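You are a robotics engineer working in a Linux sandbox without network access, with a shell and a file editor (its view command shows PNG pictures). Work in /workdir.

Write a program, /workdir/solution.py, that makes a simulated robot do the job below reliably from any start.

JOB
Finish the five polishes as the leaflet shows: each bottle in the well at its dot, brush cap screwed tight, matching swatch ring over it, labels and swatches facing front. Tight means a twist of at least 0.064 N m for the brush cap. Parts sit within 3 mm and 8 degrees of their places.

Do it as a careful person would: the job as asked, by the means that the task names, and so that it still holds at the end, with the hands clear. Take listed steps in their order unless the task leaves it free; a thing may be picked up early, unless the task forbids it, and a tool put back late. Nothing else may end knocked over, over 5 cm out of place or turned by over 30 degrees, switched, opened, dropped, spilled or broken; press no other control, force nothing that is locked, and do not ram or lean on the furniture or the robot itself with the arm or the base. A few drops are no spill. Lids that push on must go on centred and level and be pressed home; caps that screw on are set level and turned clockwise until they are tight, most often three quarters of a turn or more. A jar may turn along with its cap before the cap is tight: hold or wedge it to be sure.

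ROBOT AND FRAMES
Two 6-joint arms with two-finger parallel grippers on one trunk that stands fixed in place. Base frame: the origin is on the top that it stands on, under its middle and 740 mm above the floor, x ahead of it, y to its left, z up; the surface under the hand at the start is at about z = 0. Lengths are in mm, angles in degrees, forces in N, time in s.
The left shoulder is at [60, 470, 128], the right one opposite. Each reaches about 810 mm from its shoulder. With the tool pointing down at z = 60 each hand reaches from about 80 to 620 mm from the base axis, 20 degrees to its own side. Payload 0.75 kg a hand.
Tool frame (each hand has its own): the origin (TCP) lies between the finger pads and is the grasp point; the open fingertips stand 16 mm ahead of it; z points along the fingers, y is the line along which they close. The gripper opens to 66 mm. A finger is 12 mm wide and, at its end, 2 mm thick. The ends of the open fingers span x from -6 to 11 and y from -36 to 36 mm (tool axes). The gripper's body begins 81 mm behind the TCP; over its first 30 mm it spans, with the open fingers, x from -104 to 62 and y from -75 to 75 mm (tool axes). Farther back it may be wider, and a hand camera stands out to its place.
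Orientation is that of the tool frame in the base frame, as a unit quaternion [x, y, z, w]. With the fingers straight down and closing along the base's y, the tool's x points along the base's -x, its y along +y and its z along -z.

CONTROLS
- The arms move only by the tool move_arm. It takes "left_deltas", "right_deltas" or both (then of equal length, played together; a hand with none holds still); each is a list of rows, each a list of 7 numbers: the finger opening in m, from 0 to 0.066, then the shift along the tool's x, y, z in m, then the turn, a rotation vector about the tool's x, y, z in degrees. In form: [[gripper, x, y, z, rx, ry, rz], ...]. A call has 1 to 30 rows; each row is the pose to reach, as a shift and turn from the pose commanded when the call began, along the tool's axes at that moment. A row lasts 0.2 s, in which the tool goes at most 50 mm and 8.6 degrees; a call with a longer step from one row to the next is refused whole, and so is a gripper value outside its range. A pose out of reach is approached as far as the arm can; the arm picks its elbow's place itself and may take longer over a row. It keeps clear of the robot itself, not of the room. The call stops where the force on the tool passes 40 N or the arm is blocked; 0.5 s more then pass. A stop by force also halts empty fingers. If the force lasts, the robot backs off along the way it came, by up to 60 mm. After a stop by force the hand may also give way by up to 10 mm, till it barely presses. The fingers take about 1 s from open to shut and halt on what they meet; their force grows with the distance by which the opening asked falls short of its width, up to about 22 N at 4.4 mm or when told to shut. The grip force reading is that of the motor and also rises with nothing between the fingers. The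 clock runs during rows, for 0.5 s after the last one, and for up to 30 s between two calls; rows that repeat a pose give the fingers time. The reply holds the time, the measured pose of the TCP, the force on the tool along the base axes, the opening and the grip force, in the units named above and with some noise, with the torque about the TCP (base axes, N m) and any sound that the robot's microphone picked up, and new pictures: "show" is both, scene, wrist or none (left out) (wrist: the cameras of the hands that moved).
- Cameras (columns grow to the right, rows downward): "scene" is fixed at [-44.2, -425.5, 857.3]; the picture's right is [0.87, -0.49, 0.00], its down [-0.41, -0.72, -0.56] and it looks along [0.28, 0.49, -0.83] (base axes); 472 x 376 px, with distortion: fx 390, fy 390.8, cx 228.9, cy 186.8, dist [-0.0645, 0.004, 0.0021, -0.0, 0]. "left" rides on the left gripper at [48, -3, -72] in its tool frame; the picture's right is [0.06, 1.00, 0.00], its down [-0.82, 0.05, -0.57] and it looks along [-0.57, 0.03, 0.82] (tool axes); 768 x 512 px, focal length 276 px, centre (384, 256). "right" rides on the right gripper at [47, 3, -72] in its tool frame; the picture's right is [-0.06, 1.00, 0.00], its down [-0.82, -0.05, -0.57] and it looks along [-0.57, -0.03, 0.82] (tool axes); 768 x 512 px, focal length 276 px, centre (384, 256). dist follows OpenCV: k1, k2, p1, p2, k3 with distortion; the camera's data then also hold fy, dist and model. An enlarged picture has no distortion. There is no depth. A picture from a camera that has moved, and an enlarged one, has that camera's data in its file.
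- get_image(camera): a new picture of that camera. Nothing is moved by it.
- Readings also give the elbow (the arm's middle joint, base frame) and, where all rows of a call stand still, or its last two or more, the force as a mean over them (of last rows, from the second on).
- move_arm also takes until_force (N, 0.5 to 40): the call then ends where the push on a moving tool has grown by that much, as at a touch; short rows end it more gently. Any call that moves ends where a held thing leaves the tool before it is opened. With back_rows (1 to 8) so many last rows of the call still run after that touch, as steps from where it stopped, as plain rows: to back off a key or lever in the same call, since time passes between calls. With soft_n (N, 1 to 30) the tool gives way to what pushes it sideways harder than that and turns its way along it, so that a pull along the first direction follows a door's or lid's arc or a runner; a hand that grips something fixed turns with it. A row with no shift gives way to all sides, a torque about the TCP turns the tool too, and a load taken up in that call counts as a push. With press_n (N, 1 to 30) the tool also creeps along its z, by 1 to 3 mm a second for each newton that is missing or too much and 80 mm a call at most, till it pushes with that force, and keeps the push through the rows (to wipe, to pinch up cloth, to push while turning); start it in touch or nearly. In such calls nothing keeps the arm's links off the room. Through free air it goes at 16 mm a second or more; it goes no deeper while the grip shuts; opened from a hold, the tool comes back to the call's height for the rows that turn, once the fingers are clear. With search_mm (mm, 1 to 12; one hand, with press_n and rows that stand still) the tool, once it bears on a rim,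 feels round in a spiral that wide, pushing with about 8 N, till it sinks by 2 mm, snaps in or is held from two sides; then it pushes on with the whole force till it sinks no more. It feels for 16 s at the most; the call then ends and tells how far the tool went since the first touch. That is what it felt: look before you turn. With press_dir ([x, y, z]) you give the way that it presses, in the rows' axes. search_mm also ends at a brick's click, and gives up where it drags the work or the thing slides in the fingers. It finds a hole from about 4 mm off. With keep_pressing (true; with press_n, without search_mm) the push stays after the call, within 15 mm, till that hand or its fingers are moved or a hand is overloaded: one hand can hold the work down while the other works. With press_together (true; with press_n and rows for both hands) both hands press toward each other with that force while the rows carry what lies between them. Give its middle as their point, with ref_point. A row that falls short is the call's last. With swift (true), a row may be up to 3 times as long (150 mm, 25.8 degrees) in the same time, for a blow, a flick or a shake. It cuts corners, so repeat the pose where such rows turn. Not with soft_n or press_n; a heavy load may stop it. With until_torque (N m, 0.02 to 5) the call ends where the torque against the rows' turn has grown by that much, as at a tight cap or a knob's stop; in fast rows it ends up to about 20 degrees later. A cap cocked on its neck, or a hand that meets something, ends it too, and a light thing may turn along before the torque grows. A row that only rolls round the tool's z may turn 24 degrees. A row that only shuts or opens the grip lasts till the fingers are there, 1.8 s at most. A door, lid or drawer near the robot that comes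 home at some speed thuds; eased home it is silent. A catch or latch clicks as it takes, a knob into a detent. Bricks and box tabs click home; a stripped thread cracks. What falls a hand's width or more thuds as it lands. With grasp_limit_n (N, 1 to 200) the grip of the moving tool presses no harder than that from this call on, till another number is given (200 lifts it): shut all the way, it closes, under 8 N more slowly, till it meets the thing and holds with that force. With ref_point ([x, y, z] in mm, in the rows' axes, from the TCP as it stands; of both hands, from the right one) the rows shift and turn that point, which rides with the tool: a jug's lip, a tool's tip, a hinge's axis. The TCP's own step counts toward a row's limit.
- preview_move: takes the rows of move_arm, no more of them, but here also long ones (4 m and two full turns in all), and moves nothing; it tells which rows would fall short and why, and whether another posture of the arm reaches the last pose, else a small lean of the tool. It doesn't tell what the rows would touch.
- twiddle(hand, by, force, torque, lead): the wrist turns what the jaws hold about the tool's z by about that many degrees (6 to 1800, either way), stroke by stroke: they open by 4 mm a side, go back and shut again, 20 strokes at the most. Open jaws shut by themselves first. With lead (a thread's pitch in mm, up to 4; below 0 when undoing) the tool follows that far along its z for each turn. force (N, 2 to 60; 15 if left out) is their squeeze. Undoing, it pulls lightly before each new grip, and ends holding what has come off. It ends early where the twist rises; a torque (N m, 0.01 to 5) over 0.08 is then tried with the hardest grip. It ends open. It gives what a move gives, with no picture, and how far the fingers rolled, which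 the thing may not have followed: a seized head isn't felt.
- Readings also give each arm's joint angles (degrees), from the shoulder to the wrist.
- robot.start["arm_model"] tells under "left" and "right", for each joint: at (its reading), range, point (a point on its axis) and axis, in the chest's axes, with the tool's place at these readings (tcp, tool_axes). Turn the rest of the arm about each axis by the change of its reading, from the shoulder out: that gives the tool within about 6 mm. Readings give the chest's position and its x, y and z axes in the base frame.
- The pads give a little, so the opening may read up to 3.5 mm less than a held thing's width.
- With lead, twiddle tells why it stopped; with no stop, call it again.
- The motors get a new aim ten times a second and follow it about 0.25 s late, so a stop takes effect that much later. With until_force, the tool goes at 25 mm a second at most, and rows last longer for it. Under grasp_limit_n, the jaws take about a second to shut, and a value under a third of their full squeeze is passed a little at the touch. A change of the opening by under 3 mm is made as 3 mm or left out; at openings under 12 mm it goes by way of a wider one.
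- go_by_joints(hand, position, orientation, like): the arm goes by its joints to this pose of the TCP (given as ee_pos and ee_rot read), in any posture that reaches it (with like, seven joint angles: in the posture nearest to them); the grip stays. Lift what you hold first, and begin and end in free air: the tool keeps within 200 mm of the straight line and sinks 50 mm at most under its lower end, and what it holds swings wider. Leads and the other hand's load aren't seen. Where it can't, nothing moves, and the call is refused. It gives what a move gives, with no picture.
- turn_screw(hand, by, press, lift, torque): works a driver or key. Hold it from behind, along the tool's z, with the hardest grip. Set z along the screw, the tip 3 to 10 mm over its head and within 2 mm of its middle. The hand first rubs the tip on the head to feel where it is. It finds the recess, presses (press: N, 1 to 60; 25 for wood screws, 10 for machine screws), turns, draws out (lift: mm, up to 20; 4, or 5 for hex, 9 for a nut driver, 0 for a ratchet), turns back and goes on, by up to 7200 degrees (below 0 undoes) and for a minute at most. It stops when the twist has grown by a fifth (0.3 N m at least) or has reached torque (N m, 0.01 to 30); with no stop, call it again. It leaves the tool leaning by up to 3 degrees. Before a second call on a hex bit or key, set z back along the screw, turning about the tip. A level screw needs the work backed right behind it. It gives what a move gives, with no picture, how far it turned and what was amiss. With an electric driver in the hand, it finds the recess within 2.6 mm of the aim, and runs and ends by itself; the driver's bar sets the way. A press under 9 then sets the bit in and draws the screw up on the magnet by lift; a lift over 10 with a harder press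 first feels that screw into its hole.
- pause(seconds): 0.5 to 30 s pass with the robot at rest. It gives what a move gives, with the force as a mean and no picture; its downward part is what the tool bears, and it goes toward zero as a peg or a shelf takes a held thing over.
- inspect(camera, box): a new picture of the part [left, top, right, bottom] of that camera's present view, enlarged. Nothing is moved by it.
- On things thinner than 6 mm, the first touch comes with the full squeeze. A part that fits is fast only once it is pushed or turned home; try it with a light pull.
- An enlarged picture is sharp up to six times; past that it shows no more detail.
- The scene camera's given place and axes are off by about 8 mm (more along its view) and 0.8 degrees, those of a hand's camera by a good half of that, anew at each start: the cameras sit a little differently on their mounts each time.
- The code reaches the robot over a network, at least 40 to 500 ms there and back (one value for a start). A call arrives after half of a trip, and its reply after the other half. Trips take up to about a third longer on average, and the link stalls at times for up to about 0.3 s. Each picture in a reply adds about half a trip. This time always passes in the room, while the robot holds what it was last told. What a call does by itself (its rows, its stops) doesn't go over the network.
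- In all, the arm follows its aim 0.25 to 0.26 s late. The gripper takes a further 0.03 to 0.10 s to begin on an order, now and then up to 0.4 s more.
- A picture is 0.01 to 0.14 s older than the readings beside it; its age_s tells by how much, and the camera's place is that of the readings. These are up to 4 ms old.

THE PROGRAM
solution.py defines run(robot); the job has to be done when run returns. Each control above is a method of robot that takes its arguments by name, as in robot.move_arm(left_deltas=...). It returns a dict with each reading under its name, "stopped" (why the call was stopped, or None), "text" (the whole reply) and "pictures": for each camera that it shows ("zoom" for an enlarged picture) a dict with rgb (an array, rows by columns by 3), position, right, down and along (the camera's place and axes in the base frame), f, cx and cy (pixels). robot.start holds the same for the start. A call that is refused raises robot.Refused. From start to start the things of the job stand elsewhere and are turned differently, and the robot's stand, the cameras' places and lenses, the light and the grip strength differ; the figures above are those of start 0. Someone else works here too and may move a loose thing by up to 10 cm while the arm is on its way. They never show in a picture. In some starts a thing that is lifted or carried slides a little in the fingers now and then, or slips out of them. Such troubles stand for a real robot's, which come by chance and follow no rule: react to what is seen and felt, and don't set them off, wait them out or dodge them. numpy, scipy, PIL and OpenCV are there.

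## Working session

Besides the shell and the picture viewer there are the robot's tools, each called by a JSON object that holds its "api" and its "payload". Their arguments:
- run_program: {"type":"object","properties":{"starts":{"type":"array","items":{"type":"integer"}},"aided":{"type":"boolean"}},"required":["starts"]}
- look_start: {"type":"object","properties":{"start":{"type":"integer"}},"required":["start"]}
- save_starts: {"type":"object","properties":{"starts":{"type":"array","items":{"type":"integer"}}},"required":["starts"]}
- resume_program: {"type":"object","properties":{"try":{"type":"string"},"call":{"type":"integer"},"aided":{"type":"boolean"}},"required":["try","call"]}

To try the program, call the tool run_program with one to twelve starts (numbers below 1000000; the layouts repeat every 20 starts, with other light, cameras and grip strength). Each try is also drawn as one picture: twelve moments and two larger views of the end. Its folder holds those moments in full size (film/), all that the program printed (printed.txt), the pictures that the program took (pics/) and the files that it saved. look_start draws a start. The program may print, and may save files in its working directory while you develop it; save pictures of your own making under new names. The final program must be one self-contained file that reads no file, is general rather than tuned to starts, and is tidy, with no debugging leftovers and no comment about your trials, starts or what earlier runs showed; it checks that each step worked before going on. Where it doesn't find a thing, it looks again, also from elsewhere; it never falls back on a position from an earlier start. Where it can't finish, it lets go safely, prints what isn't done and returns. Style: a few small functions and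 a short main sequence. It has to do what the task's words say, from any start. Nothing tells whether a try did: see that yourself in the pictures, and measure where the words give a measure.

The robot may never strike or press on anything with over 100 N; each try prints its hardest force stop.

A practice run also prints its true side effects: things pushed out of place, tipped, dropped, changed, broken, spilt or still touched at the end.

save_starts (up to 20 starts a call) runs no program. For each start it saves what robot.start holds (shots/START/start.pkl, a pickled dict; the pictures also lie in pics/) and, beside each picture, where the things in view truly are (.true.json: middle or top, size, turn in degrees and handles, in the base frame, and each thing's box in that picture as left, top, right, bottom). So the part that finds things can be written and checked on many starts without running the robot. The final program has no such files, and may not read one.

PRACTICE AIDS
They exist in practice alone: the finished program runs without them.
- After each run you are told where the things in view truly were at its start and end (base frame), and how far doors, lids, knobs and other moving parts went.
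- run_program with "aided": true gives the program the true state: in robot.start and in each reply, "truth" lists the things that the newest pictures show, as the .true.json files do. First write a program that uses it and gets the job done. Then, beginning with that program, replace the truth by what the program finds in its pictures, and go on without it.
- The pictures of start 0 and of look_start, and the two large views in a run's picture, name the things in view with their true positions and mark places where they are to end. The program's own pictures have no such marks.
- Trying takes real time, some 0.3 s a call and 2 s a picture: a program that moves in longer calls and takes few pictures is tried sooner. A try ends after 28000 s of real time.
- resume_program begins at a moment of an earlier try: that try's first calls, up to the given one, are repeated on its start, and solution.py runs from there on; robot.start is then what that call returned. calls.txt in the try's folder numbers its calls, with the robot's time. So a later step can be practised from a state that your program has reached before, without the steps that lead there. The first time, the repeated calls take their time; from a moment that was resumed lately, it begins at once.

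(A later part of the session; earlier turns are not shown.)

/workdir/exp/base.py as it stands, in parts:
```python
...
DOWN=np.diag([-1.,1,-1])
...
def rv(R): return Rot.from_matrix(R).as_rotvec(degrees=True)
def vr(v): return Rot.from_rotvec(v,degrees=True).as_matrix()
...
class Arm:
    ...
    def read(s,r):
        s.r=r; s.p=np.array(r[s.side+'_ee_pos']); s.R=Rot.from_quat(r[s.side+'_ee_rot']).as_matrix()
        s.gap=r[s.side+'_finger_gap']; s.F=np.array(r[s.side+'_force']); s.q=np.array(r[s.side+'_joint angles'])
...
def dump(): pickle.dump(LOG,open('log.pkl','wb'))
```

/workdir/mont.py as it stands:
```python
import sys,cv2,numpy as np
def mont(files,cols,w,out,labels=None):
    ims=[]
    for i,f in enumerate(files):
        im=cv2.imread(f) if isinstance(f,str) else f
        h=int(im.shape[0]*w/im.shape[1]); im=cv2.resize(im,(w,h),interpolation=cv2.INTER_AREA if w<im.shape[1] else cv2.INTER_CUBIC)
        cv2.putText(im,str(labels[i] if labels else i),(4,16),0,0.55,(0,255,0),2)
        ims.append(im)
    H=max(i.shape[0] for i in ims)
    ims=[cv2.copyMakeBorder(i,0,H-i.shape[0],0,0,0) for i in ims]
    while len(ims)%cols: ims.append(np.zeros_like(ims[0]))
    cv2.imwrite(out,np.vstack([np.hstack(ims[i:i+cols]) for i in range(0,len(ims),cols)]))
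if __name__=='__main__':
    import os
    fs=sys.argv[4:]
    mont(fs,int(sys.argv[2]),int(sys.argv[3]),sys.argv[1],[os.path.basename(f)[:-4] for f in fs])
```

```bash
cd /workdir; cut -c1-200 runs/004_start2/printed.txt | head -90; ls runs/004_start2/pics; python3 mont.py view/a.png 3 660 $(ls runs/004_start2/pics/*.png | grep -v 000_)
```

```text
[{'name': 'house color rack', 'centre': [340.0, -64.0, 11.0], 'size': [300.0, 77.0, 21.0], 'yaw': -91.0, 'tilt': 0, 'foot_top_z': [0.0, 21.0]}, {'name': 'house polish bottle', 'centre': [312.0, 348.0,
right go [340 -64 200] err [ 0.  -2.4 -3. ] [-0.57  0.11  0.  ] F [ -9.  -11.6  -5.1] q [55.3 28.4  0.  55.2 -0.2 97.  55.3] None t 2.2
right go [340 -64 200] err [ 1.1 -0.2 -1.6] [-0.23 -0.11 -0.11] F [ -7.6 -11.7  -4.9] q [55.3 28.6  0.  54.6 -0.2 96.9 55.3] None t 3.0
right go [340 -64 200] err [0.4 1.4 2. ] [ 0.11 -0.34  0.  ] F [ -8.9 -11.6  -6.3] q [55.5 28.6  0.  53.9 -0.2 97.2 55.5] None t 3.8
t: 3.8
left_ee_pos: [394.8, 470.7, 203.0]
left_ee_rot: [0.0, 1.0, -0.001, -0.007]
left_force: [1.7, -0.4, 1.2]
left_torque: [-0.02, 0.18, -0.02]
left_finger_gap: 65.9
left_grip_force: 0.1
left_joint angles: [-0.2, -3.8, 0.0, 99.3, 0.1, 85.4, -0.2]
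left_elbow: [98.9, 470.0, 431.1]
right_ee_pos: [340.4, -62.6, 202.0]
right_ee_rot: [0.0, 1.0, 0.001, 0.003]
right_force: [-8.9, -11.6, -6.3]
right_torque: [0.19, -0.18, -0.03]
right_finger_gap: 65.9
right_grip_force: 0.0
right_joint angles: [55.5, 28.6, 0.0, 53.9, -0.2, 97.2, 55.5]
right_elbow: [171.0, -308.0, 363.2]
right joints allow a turn about the tool's z of: [120.0, -230.0]
chest position: [-0.1, 0.2, 127.9]
chest axes: [[1.0, 0.0, 0.0], [0.0, 1.0, 0.0], [0.0, 0.0, 1.0]]
right go [340 -64 110] err [0.4 4.3 5.5] [0.46 0.   0.  ] F [0.5 1.1 3.6] q [55.5 29.3  0.  69.4  0.3 80.9 55.4] None t 5.2
right go [340 -64 110] err [-1.8  0.  -2.4] [-0.23  0.46  0.  ] F [2.1 4.2 4.1] q [55.4 29.3  0.  71.   0.3 80.2 55.3] None t 6.0
right go [340 -64 110] err [-0.1 -0.2 -3.4] [-0.11  0.34  0.11] F [2.  3.6 1.5] q [55.3 29.3  0.  71.1  0.3 79.8 55.1] None t 6.8
(1, 0, 0) [ 0.3 -0.1  0. ] [0. 0. 0.] [55.3 29.3  0.  71.1  0.3 79.8 55.1] [ 0.7  2.2 -0.3] 7.8
(1, 0, 0) [ 1.1 -0.9 -0.1] [-0.   -0.   -0.11] [55.1 29.3  0.  71.1  0.3 79.9 55. ] [-1.7 -2.7 -1.8] 8.7
(1, 0, 0) [0. 0. 0.] [0. 0. 0.] [55.1 29.3  0.  71.1  0.3 79.9 55. ] [-2.1 -3.6 -1.6] 9.4
(1, 0, 0) [ 0.9 -0.7  0.2] [ 0.11  0.   -0.  ] [54.9 29.3  0.  71.1  0.3 79.9 54.8] [-0.8 -1.2  0.1] 10.2
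(-1, 0, 0) [ 0.4 -0.3  0. ] [0. 0. 0.] [54.9 29.3  0.  71.1  0.3 79.9 54.8] [-2.8 -3.8  0.1] 11.0
(-1, 0, 0) [-0.1  0.   0. ] [-0.11 -0.    0.  ] [54.9 29.3  0.  71.1  0.3 79.8 54.8] [4.5 5.5 1.8] 11.8
(-1, 0, 0) [-1.   0.2 -1. ] [0. 0. 0.] [55.  29.3  0.  71.3  0.3 79.8 55. ] [5.4 6.8 2.5] 12.6
(-1, 0, 0) [-0.5  0.2 -0.2] [-0.11  0.    0.  ] [55.1 29.3  0.  71.3  0.3 79.8 55. ] [5.8 7.2 3.5] 13.4
(-1, 0, 0) [-0.4 -0.2  0.1] [0. 0. 0.] [55.1 29.3  0.  71.3  0.3 79.8 55. ] [5.1 7.8 2.1] 14.2
(-1, 0, 0) [-1.5  0.2 -1.9] [ 0.    0.11 -0.  ] [55.3 29.3  0.  71.7  0.3 79.6 55.1] [7.3 9.2 1.5] 15.0
(-1, 0, 0) [-0.4  0.2 -0.1] [0. 0. 0.] [55.3 29.3  0.  71.7  0.3 79.6 55.2] [7.1 9.9 1.2] 15.8
(-1, 0, 0) [-2.  -1.4 -2.8] [-0.46  0.23  0.  ] [55.4 29.3  0.  72.3  0.3 79.4 55.3] [ 8.8 11.4  1. ] 16.6
(0, 1, 0) [-0.1  0.1  0. ] [-0.    0.11 -0.  ] [55.4 29.3  0.  72.3  0.3 79.4 55.3] [ 5.1  6.4 -1.2] 17.4
(0, 1, 0) [-1.1  1.   0. ] [ 0.   -0.11  0.  ] [55.6 29.3  0.  72.3  0.3 79.4 55.5] [ 4.   5.6 -1.7] 18.2
(0, 1, 0) [0. 0. 0.] [0. 0. 0.] [55.6 29.3  0.  72.3  0.3 79.4 55.5] [-3.6 -3.4 -4.3] 19.0
(0, 1, 0) [-0.1  1.3  1.3] [ 0.11 -0.11  0.  ] [55.7 29.3  0.  72.   0.3 79.5 55.6] [-3.4 -6.6 -4.3] 19.8
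(0, 1, 0) [0.3 1.5 2.3] [ 0.23 -0.11 -0.  ] [55.8 29.3  0.  71.6  0.3 79.7 55.6] [-4.7 -6.7 -4.5] 20.6
(0, -1, 0) [0. 0. 0.] [0. 0. 0.] [55.8 29.3  0.  71.6  0.3 79.7 55.7] [-0.2 -0.2 -1.1] 21.4
(0, -1, 0) [0.  0.1 0. ] [0. 0. 0.] [55.8 29.3  0.  71.6  0.3 79.7 55.7] [ 1.5  1.  -0.1] 22.2
(0, -1, 0) [0. 0. 0.] [0. 0. 0.] [55.8 29.3  0.  71.6  0.3 79.7 55.7] [5.3 7.2 2.4] 23.0
(0, -1, 0) [-0.2 -0.3 -0.3] [0. 0. 0.] [55.8 29.3  0.  71.6  0.3 79.7 55.6] [ 5.7 10.2  1.2] 23.8
(0, -1, 0) [-0.7 -1.5 -2.4] [-0.23  0.23  0.11] [55.8 29.3  0.  72.1  0.3 79.5 55.6] [ 8.2 12.2  1.3] 24.6
(0, -1, 0) [ 0.3 -0.7 -0.9] [-0.11 -0.    0.  ] [55.7 29.3  0.  72.3  0.3 79.4 55.5] [ 7.6 12.   1.7] 25.4
(0, -1, 0) [-0.1 -0.9 -1.2] [-0.11  0.11  0.  ] [55.6 29.3  0.  72.5  0.3 79.3 55.4] [ 9.7 12.2  0. ] 26.2
(0, 0, 1) [ 0.  -0.1 -0.4] [0. 0. 0.] [55.6 29.3  0.  72.6  0.3 79.3 55.4] [ 5.4  8.3 -2.8] 26.9
(0, 0, 1) [-0.2 -0.3  0. ] [-0.11  0.11 -0.  ] [55.6 29.3  0.  72.6  0.3 79.4 55.4] [ 6.2  9.3 -3.8] 27.7
(0, 0, 1) [-0.2 -0.2  0.8] [0. 0. 0.] [55.6 29.2  0.  72.6  0.3 79.5 55.4] [ 6.9  9.8 -2.8] 28.5
(0, 0, 1) [-0.7 -0.9  0.1] [-0.23  0.23 -0.  ] [55.6 29.2  0.  72.6  0.3 79.8 55.4] [ 2.8  5.1 -5.8] 29.3
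(0, 0, 1) [0.  0.  0.1] [0. 0. 0.] [55.6 29.2  0.  72.6  0.3 79.8 55.4] [ 3.9  5.5 -5.1] 30.1
(0, 0, -1) [0.  0.  0.2] [ 0.   -0.11  0.  ] [55.6 29.2  0.  72.6  0.3 79.8 55.4] [ 5.8  9.2 -3.8] 30.9
(0, 0, -1) [0. 0. 0.] [0. 0. 0.] [55.6 29.2  0.  72.6  0.3 79.8 55.4] [ 6.2 10.6 -1.7] 31.7
(0, 0, -1) [0.2 0.3 0. ] [ 0.11  0.   -0.  ] [55.6 29.2  0.  72.6  0.3 79.7 55.4] [ 7.5 12.8 -0.7] 32.5
(0, 0, -1) [ 0.1  0.2 -0.5] [ 0.11 -0.11 -0.  ] [55.6 29.2  0.  72.7  0.3 79.5 55.4] [ 9.7 15.7 -0.9] 33.3
(0, 0, -1) [ 0.8  0.  -0.2] [ 0.11  0.   -0.  ] [55.6 29.2  0.  72.7  0.3 79.4 55.4] [ 7.5 12.4 -0.5] 34.1
(0, 0, -1) [ 0.2 -0.5 -1.6] [0. 0. 0.] [55.5 29.2  0.  73.   0.3 79.  55.3] [ 9.7 14.   0.3] 34.9
(0, 0, 0) [ 0.   0.  -0.1] [0. 0. 0.] [55.5 29.2  0.  73.   0.3 79.  55.3] [10.2 13.4 -0.4] 35.7
(0, 0, 0) [0. 0. 0.] [0. 0. 0.] [55.5 29.2  0.  73.   0.3 79.  55.3] [ 8.6 13.7 -0.6] 36.5
(0, 0, 0) [0. 0. 0.] [0. 0. 0.] [55.5 29.2  0.  73.   0.3 79.  55.3] [ 9.7 13.4 -0.7] 37.3
right go [340 -64  60] err [ 1.7  2.3 16.6] [ 1.26 -1.15  0.23] F [0.  0.6 4.8] q [55.5 30.   0.  75.7 -0.2 72.7 55.3] None t 38.1
right go [340 -64  60] err [0.7 0.2 0.2] [ 0.23 -0.34  0.  ] F [0.7 1.7 4.5] q [55.4 31.5  0.  76.6 -0.2 71.6 55.5] None t 38.9
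right go [340 -64 130] err [  0.2  -2.9 -19.3] [-1.95  1.37 -0.11] F [ 0.7  2.4 -5.2] q [55.2 30.3  0.  68.6  0.  83.4 55.3] None t 40.0
right go [ 311 -360  130] err [1.6 2.2 3.2] [ 1.26 -0.34 -0.34] F [9.2 3.9 1.1] q [ 23.2 -12.9   0.  122.6   1.2  69.6  23. ] None t 42.2
right go [ 311 -360  130] err [-1.1 -0.6  0. ] [ 0.46 -0.11  0.23] F [8.5 2.8 1. ] q [ 23.3 -13.1   0.  123.4   0.5  69.4  22.8] None t 43.0
right go [ 311 -360   70] err [1.8 2.2 5.5] [ 0.57 -0.8   0.23] F [0.6 0.2 4.9] q [ 23.8  -7.8   0.  129.6   0.2  57.3  23.4] None t 44.2
right go [ 311 -360   70] err [-1.8  0.6 -1.5] [ 0.   -0.11 -0.46] F [0.2 0.2 5.5] q [ 24.   -7.1   0.  130.5   0.   56.7  24.4] None t 45.0
right go [ 311 -360  130] err [ -3.3  -0.7 -10.7] [-0.69  1.49  0.  ] F [ 0.8  2.1 -6.1] q [ 23.8 -11.3   0.  123.8   0.   69.2  23.8] None t 46.3
right go [ 411 -391  130] err [-0.8  0.   8.9] [ 0.24 -0.89  0.  ] F [-9.4 -0.8 -1.6] q [ 12.7   1.8   0.  105.2   0.   72.1 -77.3] None t 49.3
right go [ 411 -391  130] err [ 1.2 -0.3  1.1] [0.   0.   0.08] F [-5.1 -0.8  1.5] q [ 12.6   3.1   0.  105.    0.   71.8 -77.5] None t 50.1
right go [ 411 -391  130] err [ 1.5 -0.9 -0.9] [ -0.18   0.35 -82.2 ] F [ 1.4 -0.1  0.5] q [  12.5    3.4    0.   105.     0.1   71.8 -175.4] None t 53.4
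right go [ 411 -391  130] err [ 1.3  0.4 -0.9] [ -0.18   0.35 -81.98] F [ 1.  -0.8  1.6] q [  12.7    3.4    0.   105.1    0.1   71.8 -175.4] None t 54.2
t: 56.7
left_ee_pos: [394.8, 470.7, 203.0]
left_ee_rot: [0.0, 1.0, -0.001, -0.007]
left_force: [2.4, 0.4, 1.2]
left_mean force: [2.19, 0.0, 1.45]
left_torque: [-0.07, 0.19, 0.0]
left_finger_gap: 65.9
left_grip_force: 0.2
left_joint angles: [-0.2, -3.8, 0.0, 99.3, 0.1, 85.4, -0.2]
left_elbow: [98.9, 470.0, 431.1]
right_ee_pos: [412.2, -390.2, 129.1]
right_ee_rot: [0.997, 0.071, -0.002, 0.003]
right_force: [1.6, 0.1, 1.5]
000_left.json
000_left.png
000_right.json
000_right.png
000_scene.json
000_scene.png
004_right.json
004_right.png
009_right.json
009_right.png
010_zoom.json
010_zoom.png
057_right.json
057_right.png
061_right.json
061_right.png
065_right.json
065_right.png
066_zoom.json
066_zoom.png
071_right.json
071_right.png
074_right.json
074_right.png
075_zoom.json
075_zoom.png
078_right.json
078_right.png
080_right.json
080_right.png
084_left.json
084_left.png
087_left.json
087_left.png
091_left.json
091_left.png
```

View /workdir/view/a.png

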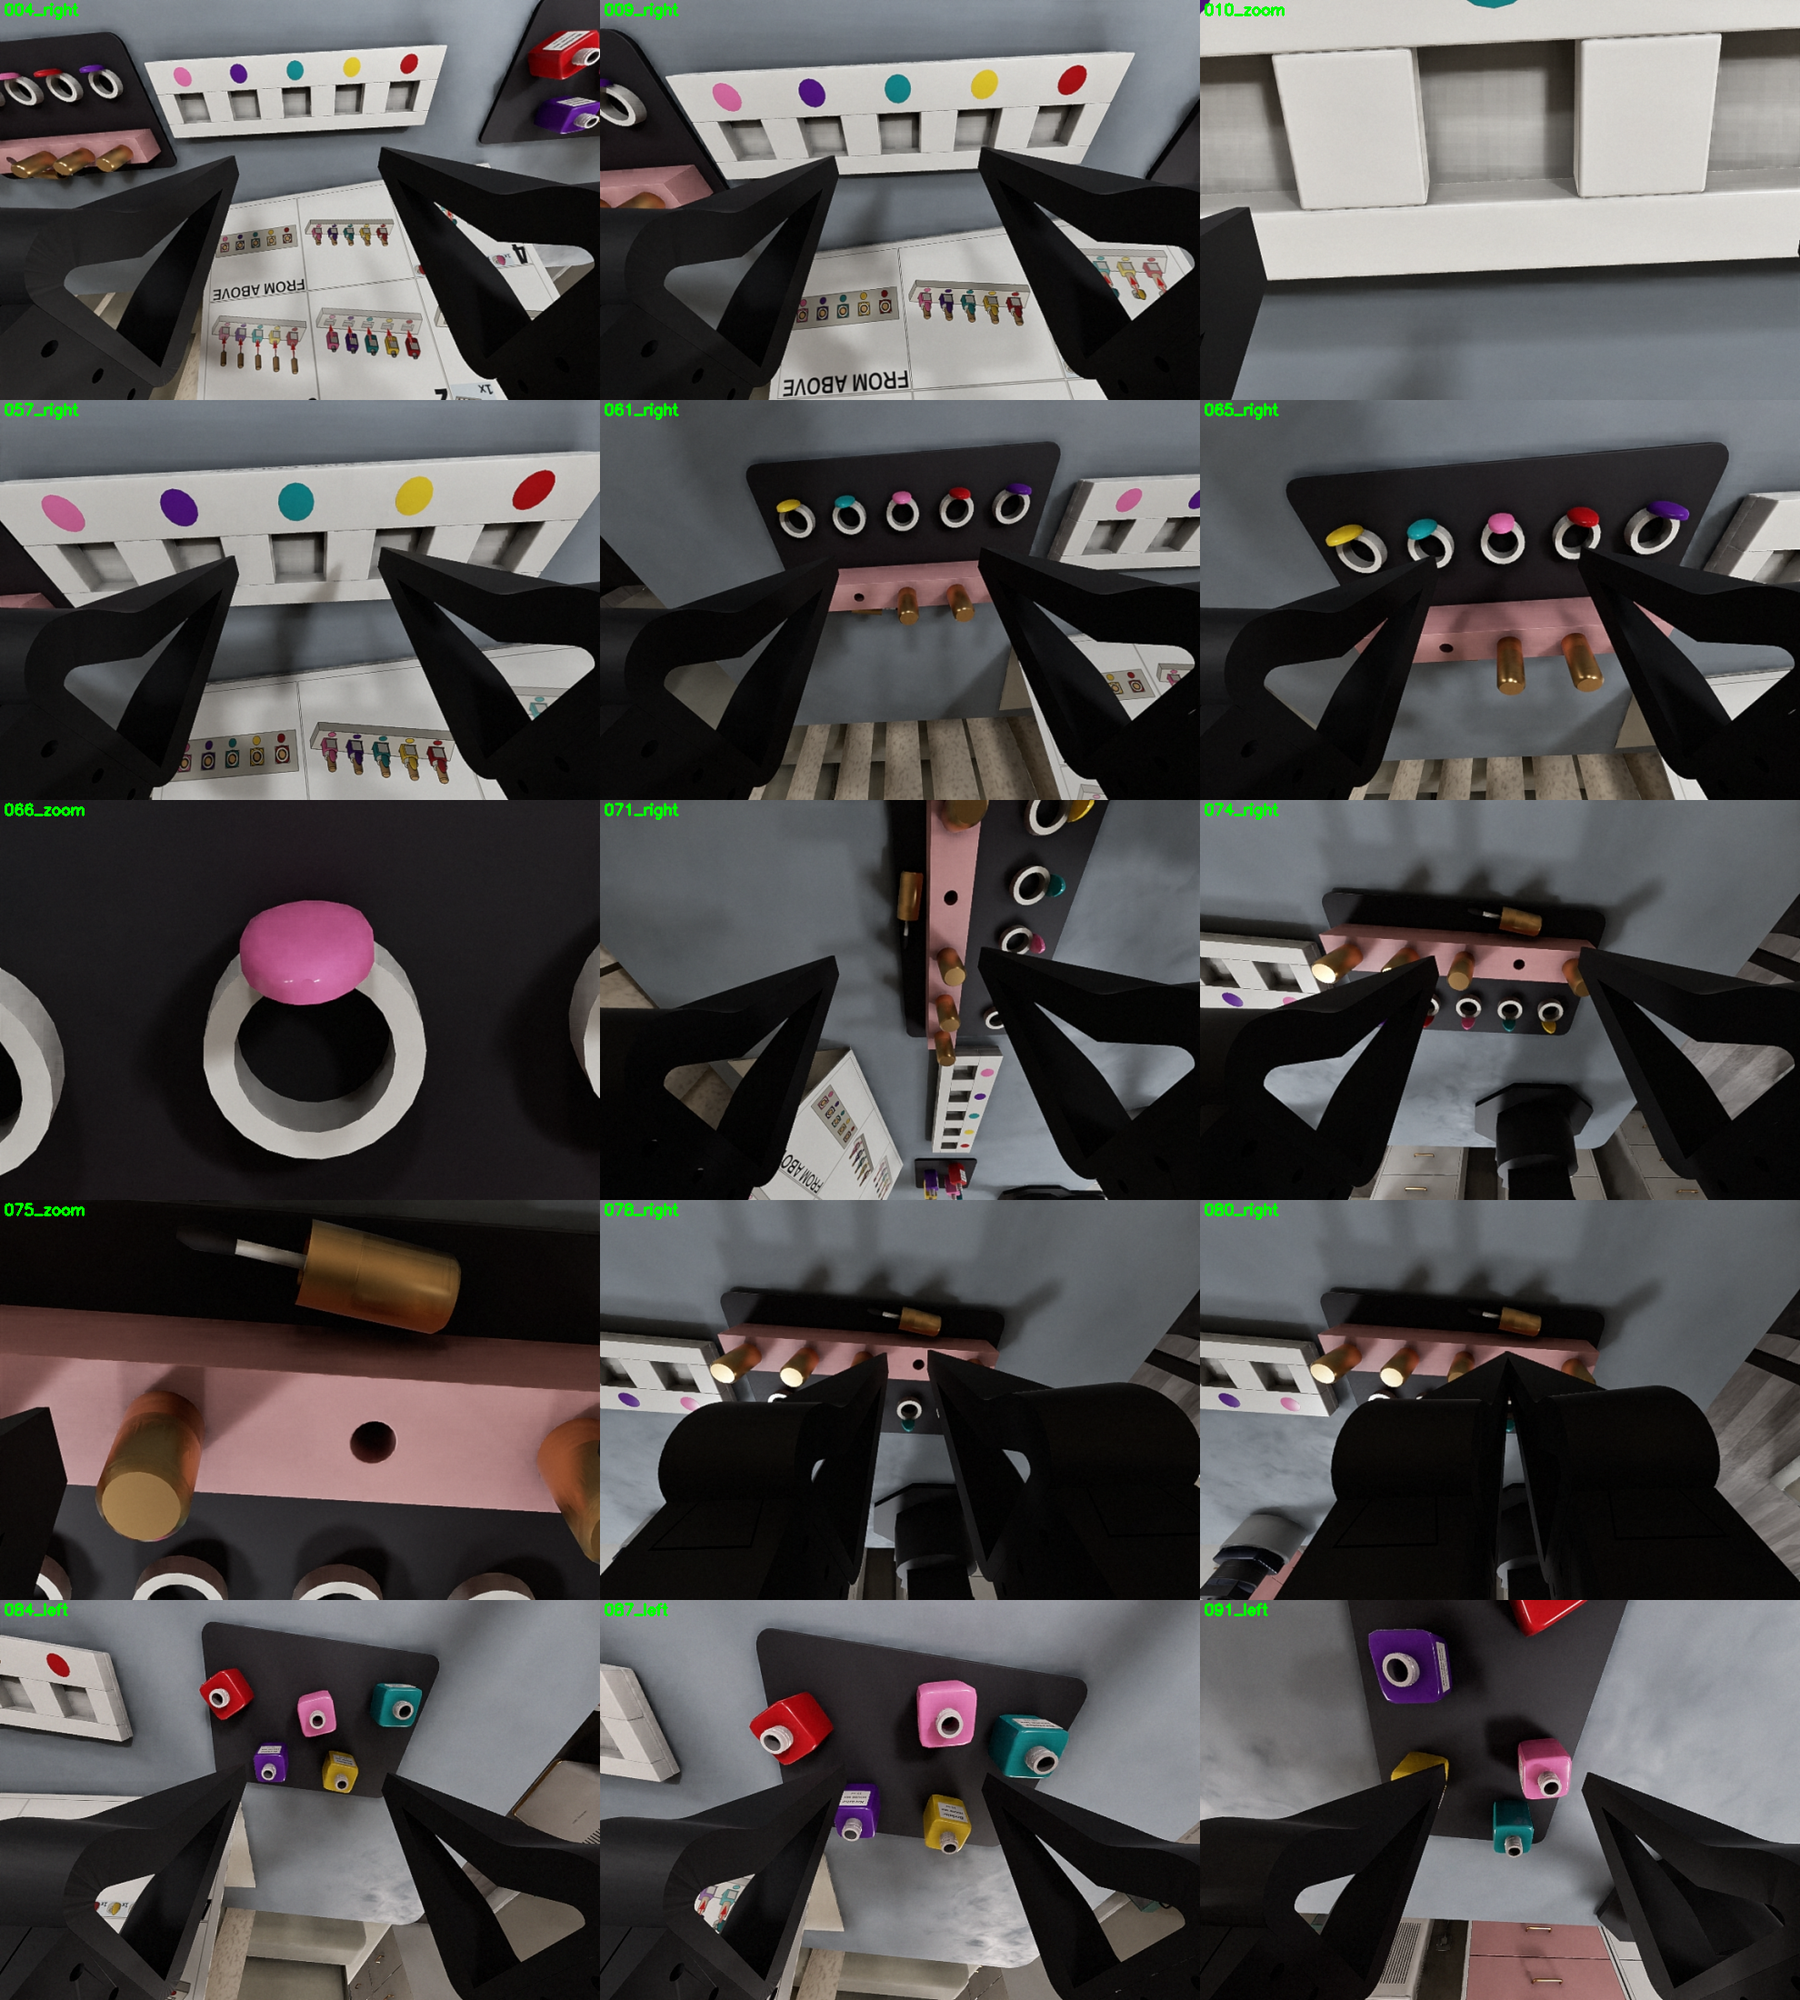

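```bash
cd /workdir; cat > exp/kin.py <<'E'
J=[0,1,3,4,5,6]
class Kin:
    def __init__(s,start,side):
        m=start['arm_model'][side]; s.q0=np.array(m['at'])[J]
        s.pt=np.array(m['point'])[J]+start['chest position']; s.ax=np.array(m['axis'])[J]; s.ax/=np.linalg.norm(s.ax,axis=1)[:,None]
        s.p0=np.array(m['tcp'])+start['chest position']; s.R0=Rot.from_matrix(np.array(m['tool_axes']).T).as_matrix()
    def fk(s,q,jac=False):
        R=np.eye(3); t=np.zeros(3); A=[];P=[]
        for a,p,d in zip(s.ax,s.pt,q-s.q0):
            A.append(R@a);P.append(R@p+t)
            Q=vr(a*d); t=t+R@(p-Q@p); R=R@Q
        p=R@s.p0+t
        if not jac: return p,R@s.R0
        A=np.array(A); return p,R@s.R0,np.vstack([np.cross(A,p-np.array(P)).T*np.pi/180,A.T])
    def ik(s,p,R,q):
        q=np.array(q,float)
        for i in range(30):
            a,B,Jm=s.fk(q,True); d=np.linalg.solve(Jm,np.r_[p-a,rv(R@B.T)]); q+=d*min(1,20/np.abs(d).max())
            if np.abs(d).max()<1e-4: break
        return q
E
cat > exp/e2.py <<'E'
def run(robot):
    L,R=Arm(robot,'left'),Arm(robot,'right')
    K=Kin(robot.start,'right')
    print(robot.preview_move(right_deltas=[[0.066,0,0,0.0,0,0,0]]))
    print(robot.preview_move(right_deltas=[[0.066,-2,0,0.0,0,0,0]]))
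    p0=np.array([340,-64,150.])
    r=robot.go_by_joints(hand='right',position=list(p0),orientation=[0,1,0,0]); R.read(r); print(r['text'])
    q0=K.ik(p0,DOWN,R.q[J]); cur=[p0,DOWN]
    def play(qs,**kw):
        rows=[]
        for q in qs:
            p,Q=K.fk(q); rows.append([0.066,*map(float,cur[1].T@(p-cur[0])/1e3),*map(float,rv(cur[1].T@Q))])
        r=robot.move_arm(right_deltas=rows,**kw); R.read(r); cur[:]=[p,Q]
        qm=K.ik(R.p,R.R,R.q[J])
        print('cmd',qs[-1]-q0,'meas',qm-q0,'err',qm-qs[-1],'dp',R.p-p0,'F',R.F,r['right_torque'],r['t'])
        return qm
    play([q0])
    for a in [1,2,3,4,3.75,3.5,3.25,3,2.5,2,1.5,1,0,-1,-2,-3,-3.25,-3.5,-3.75,-4,-3.75,-3.5,-3.25,-3,-2.5,-2,-1.5,-1,0]:
        play([q0+a*np.array([1,1,-1,1,1,1])])
    print('dither')
    amp=np.array([.6,1.6,1.4,1.2,1.2,1.2])
    rng=np.random.default_rng(0)
    for k in range(8):
        q=q0+rng.normal(size=6)*1.0
        play([q])
        n=12
        play([q+amp*(-1)**i*(1-i/n) for i in range(n+1)])
    print('dither slow')
    for k in range(6):
        q=q0+rng.normal(size=6)*1.0
        play([q])
        n=12
        play([q+amp*(-1)**i*(1-i/n) for i in range(n+1) for _ in range(2)])
    print('one-sided')
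    for k in range(8):
        q=q0+rng.normal(size=6)*0.5
        s=np.array([1,1,1,1,-1,1])
        play([q-s*amp*2,q-s*amp*2,q-s*amp,q,q])
    dump()
E
cat exp/base.py exp/kin.py exp/e2.py > solution.py
```

```text
(no output)
```

{"api": "run_program", "payload": {"starts": [2,5], "aided": true}}

```text
start 2: the program crashed; ended at 0 s after 2 calls; force stops 0; side effects: none; picture: runs/005_start2/film.png
truly, at the start (base frame, mm): house color rack middle [340.0, -64.0, 11.0], turned -91.0 degrees; house polish bottle middle [312.0, 348.0, 30.0], turned -84.0 degrees; house polish bottle middle [328.0, 281.0, 30.0], turned 111.0 degrees; house polish bottle middle [322.0, 201.0, 30.0], turned -53.0 degrees; house polish bottle middle [383.0, 314.0, 30.0], turned -95.0 degrees; house polish bottle middle [382.0, 243.0, 30.0], turned -81.0 degrees; swatch ring middle [311.0, -268.0, 19.0], turned -90.0 degrees; swatch ring middle [311.0, -314.0, 19.0], turned -90.0 degrees; swatch ring middle [311.0, -360.0, 19.0], turned -90.0 degrees; swatch ring middle [311.0, -406.0, 19.0], turned -90.0 degrees; swatch ring middle [311.0, -452.0, 19.0], turned -90.0 degrees; brush cap middle [380.0, -268.0, 41.0], turned -90.0 degrees; brush cap middle [380.0, -314.0, 41.0], turned -90.0 degrees; brush cap middle [380.0, -360.0, 41.0], turned -90.0 degrees; brush cap middle [411.0, -391.0, 15.0], turned -99.0 degrees; brush cap middle [380.0, -452.0, 41.0], turned -90.0 degrees
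truly, at the end (base frame, mm): house color rack middle [340.0, -64.0, 11.0], turned -91.0 degrees; house polish bottle middle [312.0, 348.0, 30.0], turned -84.0 degrees; house polish bottle middle [328.0, 281.0, 30.0], turned 111.0 degrees; house polish bottle middle [322.0, 201.0, 30.0], turned -53.0 degrees; house polish bottle middle [383.0, 314.0, 30.0], turned -95.0 degrees; house polish bottle middle [382.0, 243.0, 30.0], turned -81.0 degrees; swatch ring middle [311.0, -268.0, 19.0], turned -90.0 degrees; swatch ring middle [311.0, -314.0, 19.0], turned -90.0 degrees; swatch ring middle [311.0, -360.0, 19.0], turned -90.0 degrees; swatch ring middle [311.0, -406.0, 19.0], turned -90.0 degrees; swatch ring middle [311.0, -452.0, 19.0], turned -90.0 degrees; brush cap middle [380.0, -268.0, 41.0], turned -90.0 degrees; brush cap middle [380.0, -314.0, 41.0], turned -90.0 degrees; brush cap middle [380.0, -360.0, 41.0], turned -90.0 degrees; brush cap middle [411.0, -391.0, 15.0], turned -99.0 degrees; brush cap middle [380.0, -452.0, 41.0], turned -90.0 degrees
53.0]}, {'name': 'house polish bottle', 'centre': [322.0, 201.0, 30.0], 'size': [30.0, 30.0, 47.0], 'yaw': -53.0, 'tilt': 0, 'foot_top_z': [6.0, 53.0]}, {'name': 'house polish bottle', 'centre': [383.0, 314.0, 30.0], 'size': [30.0, 30.0, 47.0], 'yaw': -95.0, 'tilt': 0, 'foot_top_z': [6.0, 53.0]}, {'name': 'house polish bottle', 'centre': [382.0, 243.0, 30.0], 'size': [30.0, 30.0, 47.0], 'yaw': -81.0, 'tilt': 0, 'foot_top_z': [6.0, 53.0]}, {'name': 'swatch ring', 'centre': [311.0, -268.0, 19.0], 'size': [27.0, 31.0, 26.0], 'yaw': -90.0, 'tilt': 0, 'foot_top_z': [6.0, 32.0]}, {'name': 'swatch ring', 'centre': [311.0, -314.0, 19.0], 'size': [27.0, 31.0, 26.0], 'yaw': -90.0, 'tilt': 0, 'foot_top_z': [6.0, 32.0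]}, {'name': 'swatch ring', 'centre': [311.0, -360.0, 19.0], 'size': [27.0, 31.0, 26.0], 'yaw': -90.0, 'tilt': 0, 'foot_top_z': [6.0, 32.0]}, {'name': 'swatch ring', 'centre': [311.0, -406.0, 19.0], 'size': [27.0, 31.0, 26.0], 'yaw': -90.0, 'tilt': 0, 'foot_top_z': [6.0, 32.0]}, {'name': 'swatch ring', 'centre': [311.0, -452.0, 19.0], 'size': [27.0, 31.0, 26.0], 'yaw': -90.0, 'tilt': 0, 'foot_top_z': [6.0, 32.0]}, {'name': 'brush cap', 'centre': [380.0, -268.0, 41.0], 'size': [18.0, 18.0, 62.0], 'yaw': -90.0, 'tilt': 0, 'foot_top_z': [10.0, 72.0]}, {'name': 'brush cap', 'centre': [380.0, -314.0, 41.0], 'size': [18.0, 18.0, 62.0], 'yaw': -90.0, 'tilt': 0, 'foot_top_z': [10.0, 72.0]}, {'name': 'brush cap', 'centre': [380.0, -360.0, 41.0], 'size': [18.0, 18.0, 62.0], 'yaw': -90.0, 'tilt': 0, 'foot_top_z': [10.0, 72.0]}, {'name': 'brush cap', 'centre': [411.0, -391.0, 15.0], 'size': [18.0, 18.0, 62.0], 'yaw': -99.0, 'tilt': 91, 'foot_top_z': [6.0, 24.0]}, {'name': 'brush cap', 'centre': [380.0, -452.0, 41.0], 'size': [18.0, 18.0, 62.0], 'yaw': -90.0, 'tilt': 0, 'foot_top_z': [10.0, 72.0]}], 'pictures': {}}
Traceback (most recent call last):
  File "solution.py", line 58, in run
    print(robot.preview_move(right_deltas=[[0.066,-2,0,0.0,0,0,0]]))
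          ~~~~~~~~~~~~~~~~~~^^^^^^^^^^^^^^^^^^^^^^^^^^^^^^^^^^^^^^^
Refused: -2 is not a number from -1.5 to 1.5

start 5: the program crashed; ended at 0 s after 2 calls; force stops 0; side effects: none; picture: runs/005_start5/film.png
truly, at the start (base frame, mm): house color rack middle [300.0, 39.0, 11.0], turned -83.0 degrees; house polish bottle middle [271.0, 439.0, 30.0], turned -81.0 degrees; house polish bottle middle [272.0, 371.0, 30.0], turned -95.0 degrees; house polish bottle middle [278.0, 303.0, 30.0], turned -84.0 degrees; house polish bottle middle [343.0, 409.0, 30.0], turned -92.0 degrees; house polish bottle middle [342.0, 350.0, 30.0], turned 108.0 degrees; swatch ring middle [261.0, -168.0, 19.0], turned -90.0 degrees; swatch ring middle [261.0, -214.0, 19.0], turned -90.0 degrees; swatch ring middle [261.0, -260.0, 19.0], turned -90.0 degrees; swatch ring middle [261.0, -306.0, 19.0], turned -90.0 degrees; swatch ring middle [261.0, -352.0, 19.0], turned -90.0 degrees; brush cap middle [330.0, -168.0, 41.0], turned -90.0 degrees; brush cap middle [330.0, -214.0, 41.0], turned -90.0 degrees; brush cap middle [330.0, -260.0, 41.0], turned -90.0 degrees; brush cap middle [330.0, -306.0, 41.0], turned -90.0 degrees; brush cap middle [330.0, -352.0, 41.0], turned -90.0 degrees
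truly, at the end (base frame, mm): house color rack middle [300.0, 39.0, 11.0], turned -83.0 degrees; house polish bottle middle [271.0, 439.0, 30.0], turned -81.0 degrees; house polish bottle middle [272.0, 371.0, 30.0], turned -95.0 degrees; house polish bottle middle [278.0, 303.0, 30.0], turned -84.0 degrees; house polish bottle middle [343.0, 409.0, 30.0], turned -92.0 degrees; house polish bottle middle [342.0, 350.0, 30.0], turned 108.0 degrees; swatch ring middle [261.0, -168.0, 19.0], turned -90.0 degrees; swatch ring middle [261.0, -214.0, 19.0], turned -90.0 degrees; swatch ring middle [261.0, -260.0, 19.0], turned -90.0 degrees; swatch ring middle [261.0, -306.0, 19.0], turned -90.0 degrees; swatch ring middle [261.0, -352.0, 19.0], turned -90.0 degrees; brush cap middle [330.0, -168.0, 41.0], turned -90.0 degrees; brush cap middle [330.0, -214.0, 41.0], turned -90.0 degrees; brush cap middle [330.0, -260.0, 41.0], turned -90.0 degrees; brush cap middle [330.0, -306.0, 41.0], turned -90.0 degrees; brush cap middle [330.0, -352.0, 41.0], turned -90.0 degrees
53.0]}, {'name': 'house polish bottle', 'centre': [278.0, 303.0, 30.0], 'size': [30.0, 30.0, 47.0], 'yaw': -84.0, 'tilt': 0, 'foot_top_z': [6.0, 53.0]}, {'name': 'house polish bottle', 'centre': [343.0, 409.0, 30.0], 'size': [30.0, 30.0, 47.0], 'yaw': -92.0, 'tilt': 0, 'foot_top_z': [6.0, 53.0]}, {'name': 'house polish bottle', 'centre': [342.0, 350.0, 30.0], 'size': [30.0, 30.0, 47.0], 'yaw': 108.0, 'tilt': 0, 'foot_top_z': [6.0, 53.0]}, {'name': 'swatch ring', 'centre': [261.0, -168.0, 19.0], 'size': [27.0, 31.0, 26.0], 'yaw': -90.0, 'tilt': 0, 'foot_top_z': [6.0, 32.0]}, {'name': 'swatch ring', 'centre': [261.0, -214.0, 19.0], 'size': [27.0, 31.0, 26.0], 'yaw': -90.0, 'tilt': 0, 'foot_top_z': [6.0, 32.0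]}, {'name': 'swatch ring', 'centre': [261.0, -260.0, 19.0], 'size': [27.0, 31.0, 26.0], 'yaw': -90.0, 'tilt': 0, 'foot_top_z': [6.0, 32.0]}, {'name': 'swatch ring', 'centre': [261.0, -306.0, 19.0], 'size': [27.0, 31.0, 26.0], 'yaw': -90.0, 'tilt': 0, 'foot_top_z': [6.0, 32.0]}, {'name': 'swatch ring', 'centre': [261.0, -352.0, 19.0], 'size': [27.0, 31.0, 26.0], 'yaw': -90.0, 'tilt': 0, 'foot_top_z': [6.0, 32.0]}, {'name': 'brush cap', 'centre': [330.0, -168.0, 41.0], 'size': [18.0, 18.0, 62.0], 'yaw': -90.0, 'tilt': 0, 'foot_top_z': [10.0, 72.0]}, {'name': 'brush cap', 'centre': [330.0, -214.0, 41.0], 'size': [18.0, 18.0, 62.0], 'yaw': -90.0, 'tilt': 0, 'foot_top_z': [10.0, 72.0]}, {'name': 'brush cap', 'centre': [330.0, -260.0, 41.0], 'size': [18.0, 18.0, 62.0], 'yaw': -90.0, 'tilt': 0, 'foot_top_z': [10.0, 72.0]}, {'name': 'brush cap', 'centre': [330.0, -306.0, 41.0], 'size': [18.0, 18.0, 62.0], 'yaw': -90.0, 'tilt': 0, 'foot_top_z': [10.0, 72.0]}, {'name': 'brush cap', 'centre': [330.0, -352.0, 41.0], 'size': [18.0, 18.0, 62.0], 'yaw': -90.0, 'tilt': 0, 'foot_top_z': [10.0, 72.0]}], 'pictures': {}}
Traceback (most recent call last):
  File "solution.py", line 58, in run
    print(robot.preview_move(right_deltas=[[0.066,-2,0,0.0,0,0,0]]))
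          ~~~~~~~~~~~~~~~~~~^^^^^^^^^^^^^^^^^^^^^^^^^^^^^^^^^^^^^^^
Refused: -2 is not a number from -1.5 to 1.5
```

```bash
cd /workdir; ls runs; cat runs/005*/printed.txt | cut -c1-700
```

```text
002_start1
003_start2
004_start2
005_start2
005_start5
{'stopped': None, 'text': 'every row is in reach', 'every row is in reach': '', 'truth': [{'name': 'house color rack', 'centre': [340.0, -64.0, 11.0], 'size': [300.0, 77.0, 21.0], 'yaw': -91.0, 'tilt': 0, 'foot_top_z': [0.0, 21.0]}, {'name': 'house polish bottle', 'centre': [312.0, 348.0, 30.0], 'size': [30.0, 30.0, 47.0], 'yaw': -84.0, 'tilt': 0, 'foot_top_z': [6.0, 53.0]}, {'name': 'house polish bottle', 'centre': [328.0, 281.0, 30.0], 'size': [30.0, 30.0, 47.0], 'yaw': 111.0, 'tilt': 0, 'foot_top_z': [6.0, 53.0]}, {'name': 'house polish bottle', 'centre': [322.0, 201.0, 30.0], 'size': [30.0, 30.0, 47.0], 'yaw': -53.0, 'tilt': 0, 'foot_top_z': [6.0, 53.0]}, {'name': 'house polish bottle', 
Traceback (most recent call last):
  File "solution.py", line 58, in run
    print(robot.preview_move(right_deltas=[[0.066,-2,0,0.0,0,0,0]]))
          ~~~~~~~~~~~~~~~~~~^^^^^^^^^^^^^^^^^^^^^^^^^^^^^^^^^^^^^^^
Refused: -2 is not a number from -1.5 to 1.5
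{'stopped': None, 'text': 'every row is in reach', 'every row is in reach': '', 'truth': [{'name': 'house color rack', 'centre': [300.0, 39.0, 11.0], 'size': [300.0, 77.0, 21.0], 'yaw': -83.0, 'tilt': 0, 'foot_top_z': [0.0, 21.0]}, {'name': 'house polish bottle', 'centre': [271.0, 439.0, 30.0], 'size': [30.0, 30.0, 47.0], 'yaw': -81.0, 'tilt': 0, 'foot_top_z': [6.0, 53.0]}, {'name': 'house polish bottle', 'centre': [272.0, 371.0, 30.0], 'size': [30.0, 30.0, 47.0], 'yaw': -95.0, 'tilt': 0, 'foot_top_z': [6.0, 53.0]}, {'name': 'house polish bottle', 'centre': [278.0, 303.0, 30.0], 'size': [30.0, 30.0, 47.0], 'yaw': -84.0, 'tilt': 0, 'foot_top_z': [6.0, 53.0]}, {'name': 'house polish bottle', '
Traceback (most recent call last):
  File "solution.py", line 58, in run
    print(robot.preview_move(right_deltas=[[0.066,-2,0,0.0,0,0,0]]))
          ~~~~~~~~~~~~~~~~~~^^^^^^^^^^^^^^^^^^^^^^^^^^^^^^^^^^^^^^^
Refused: -2 is not a number from -1.5 to 1.5
```

```bash
cd /workdir; sed -i '/preview_move(right_deltas=\[\[0.066,0,0,0.0/d; s/print(robot.preview_move(right_deltas=\[\[0.066,-2,0,0.0,0,0,0\]\]))/print(robot.preview_move(right_deltas=[[0.066,-1,0,0.0,0,0,0]])["text"])/' exp/e2.py
cat >> exp/base.py <<'E'
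import builtins
_f=open('log.txt','w')
def print(*a): builtins.print(*a,file=_f,flush=True)
E
cat exp/base.py exp/kin.py exp/e2.py > solution.py
```

```text
(no output)
```

{"api": "run_program", "payload": {"starts": [2]}}

```text
start 2: the program crashed; ended at 98 s after 61 calls; force stops 0; side effects: none; picture: runs/006_start2/film.png
truly, at the start (base frame, mm): house color rack middle [340.0, -64.0, 11.0], turned -91.0 degrees; house polish bottle middle [312.0, 348.0, 30.0], turned -84.0 degrees; house polish bottle middle [328.0, 281.0, 30.0], turned 111.0 degrees; house polish bottle middle [322.0, 201.0, 30.0], turned -53.0 degrees; house polish bottle middle [383.0, 314.0, 30.0], turned -95.0 degrees; house polish bottle middle [382.0, 243.0, 30.0], turned -81.0 degrees; swatch ring middle [311.0, -268.0, 19.0], turned -90.0 degrees; swatch ring middle [311.0, -314.0, 19.0], turned -90.0 degrees; swatch ring middle [311.0, -360.0, 19.0], turned -90.0 degrees; swatch ring middle [311.0, -406.0, 19.0], turned -90.0 degrees; swatch ring middle [311.0, -452.0, 19.0], turned -90.0 degrees; brush cap middle [380.0, -268.0, 41.0], turned -90.0 degrees; brush cap middle [380.0, -314.0, 41.0], turned -90.0 degrees; brush cap middle [380.0, -360.0, 41.0], turned -90.0 degrees; brush cap middle [411.0, -391.0, 15.0], turned -99.0 degrees; brush cap middle [380.0, -452.0, 41.0], turned -90.0 degrees
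truly, at the end (base frame, mm): house color rack middle [340.0, -64.0, 11.0], turned -91.0 degrees; house polish bottle middle [312.0, 348.0, 30.0], turned -84.0 degrees; house polish bottle middle [328.0, 281.0, 30.0], turned 111.0 degrees; house polish bottle middle [322.0, 201.0, 30.0], turned -53.0 degrees; house polish bottle middle [383.0, 314.0, 30.0], turned -95.0 degrees; house polish bottle middle [382.0, 243.0, 30.0], turned -81.0 degrees; swatch ring middle [311.0, -268.0, 19.0], turned -90.0 degrees; swatch ring middle [311.0, -314.0, 19.0], turned -90.0 degrees; brush cap middle [380.0, -268.0, 41.0], turned -90.0 degrees; brush cap middle [380.0, -314.0, 41.0], turned -90.0 degrees; brush cap middle [380.0, -360.0, 41.0], turned -90.0 degrees; brush cap middle [411.0, -391.0, 15.0], turned -99.0 degrees; brush cap middle [380.0, -452.0, 41.0], turned -90.0 degrees; polish set leaflet middle [569.0, 2.0, 133.0], turned -84.0 degrees; bottle board middle [347.0, 279.0, 3.0], turned -90.0 degrees; brush board middle [345.0, -360.0, 19.0], turned -90.0 degrees
Traceback (most recent call last):
  File "solution.py", line 93, in run
    play([q-s*amp*2,q-s*amp*2,q-s*amp,q,q])
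    ~~~~^^^^^^^^^^^^^^^^^^^^^^^^^^^^^^^^^^^
  File "solution.py", line 68, in play
    r=robot.move_arm(right_deltas=rows,**kw); R.read(r); cur[:]=[p,Q]
Refused: row 1 steps farther than a row can; nothing moved
```

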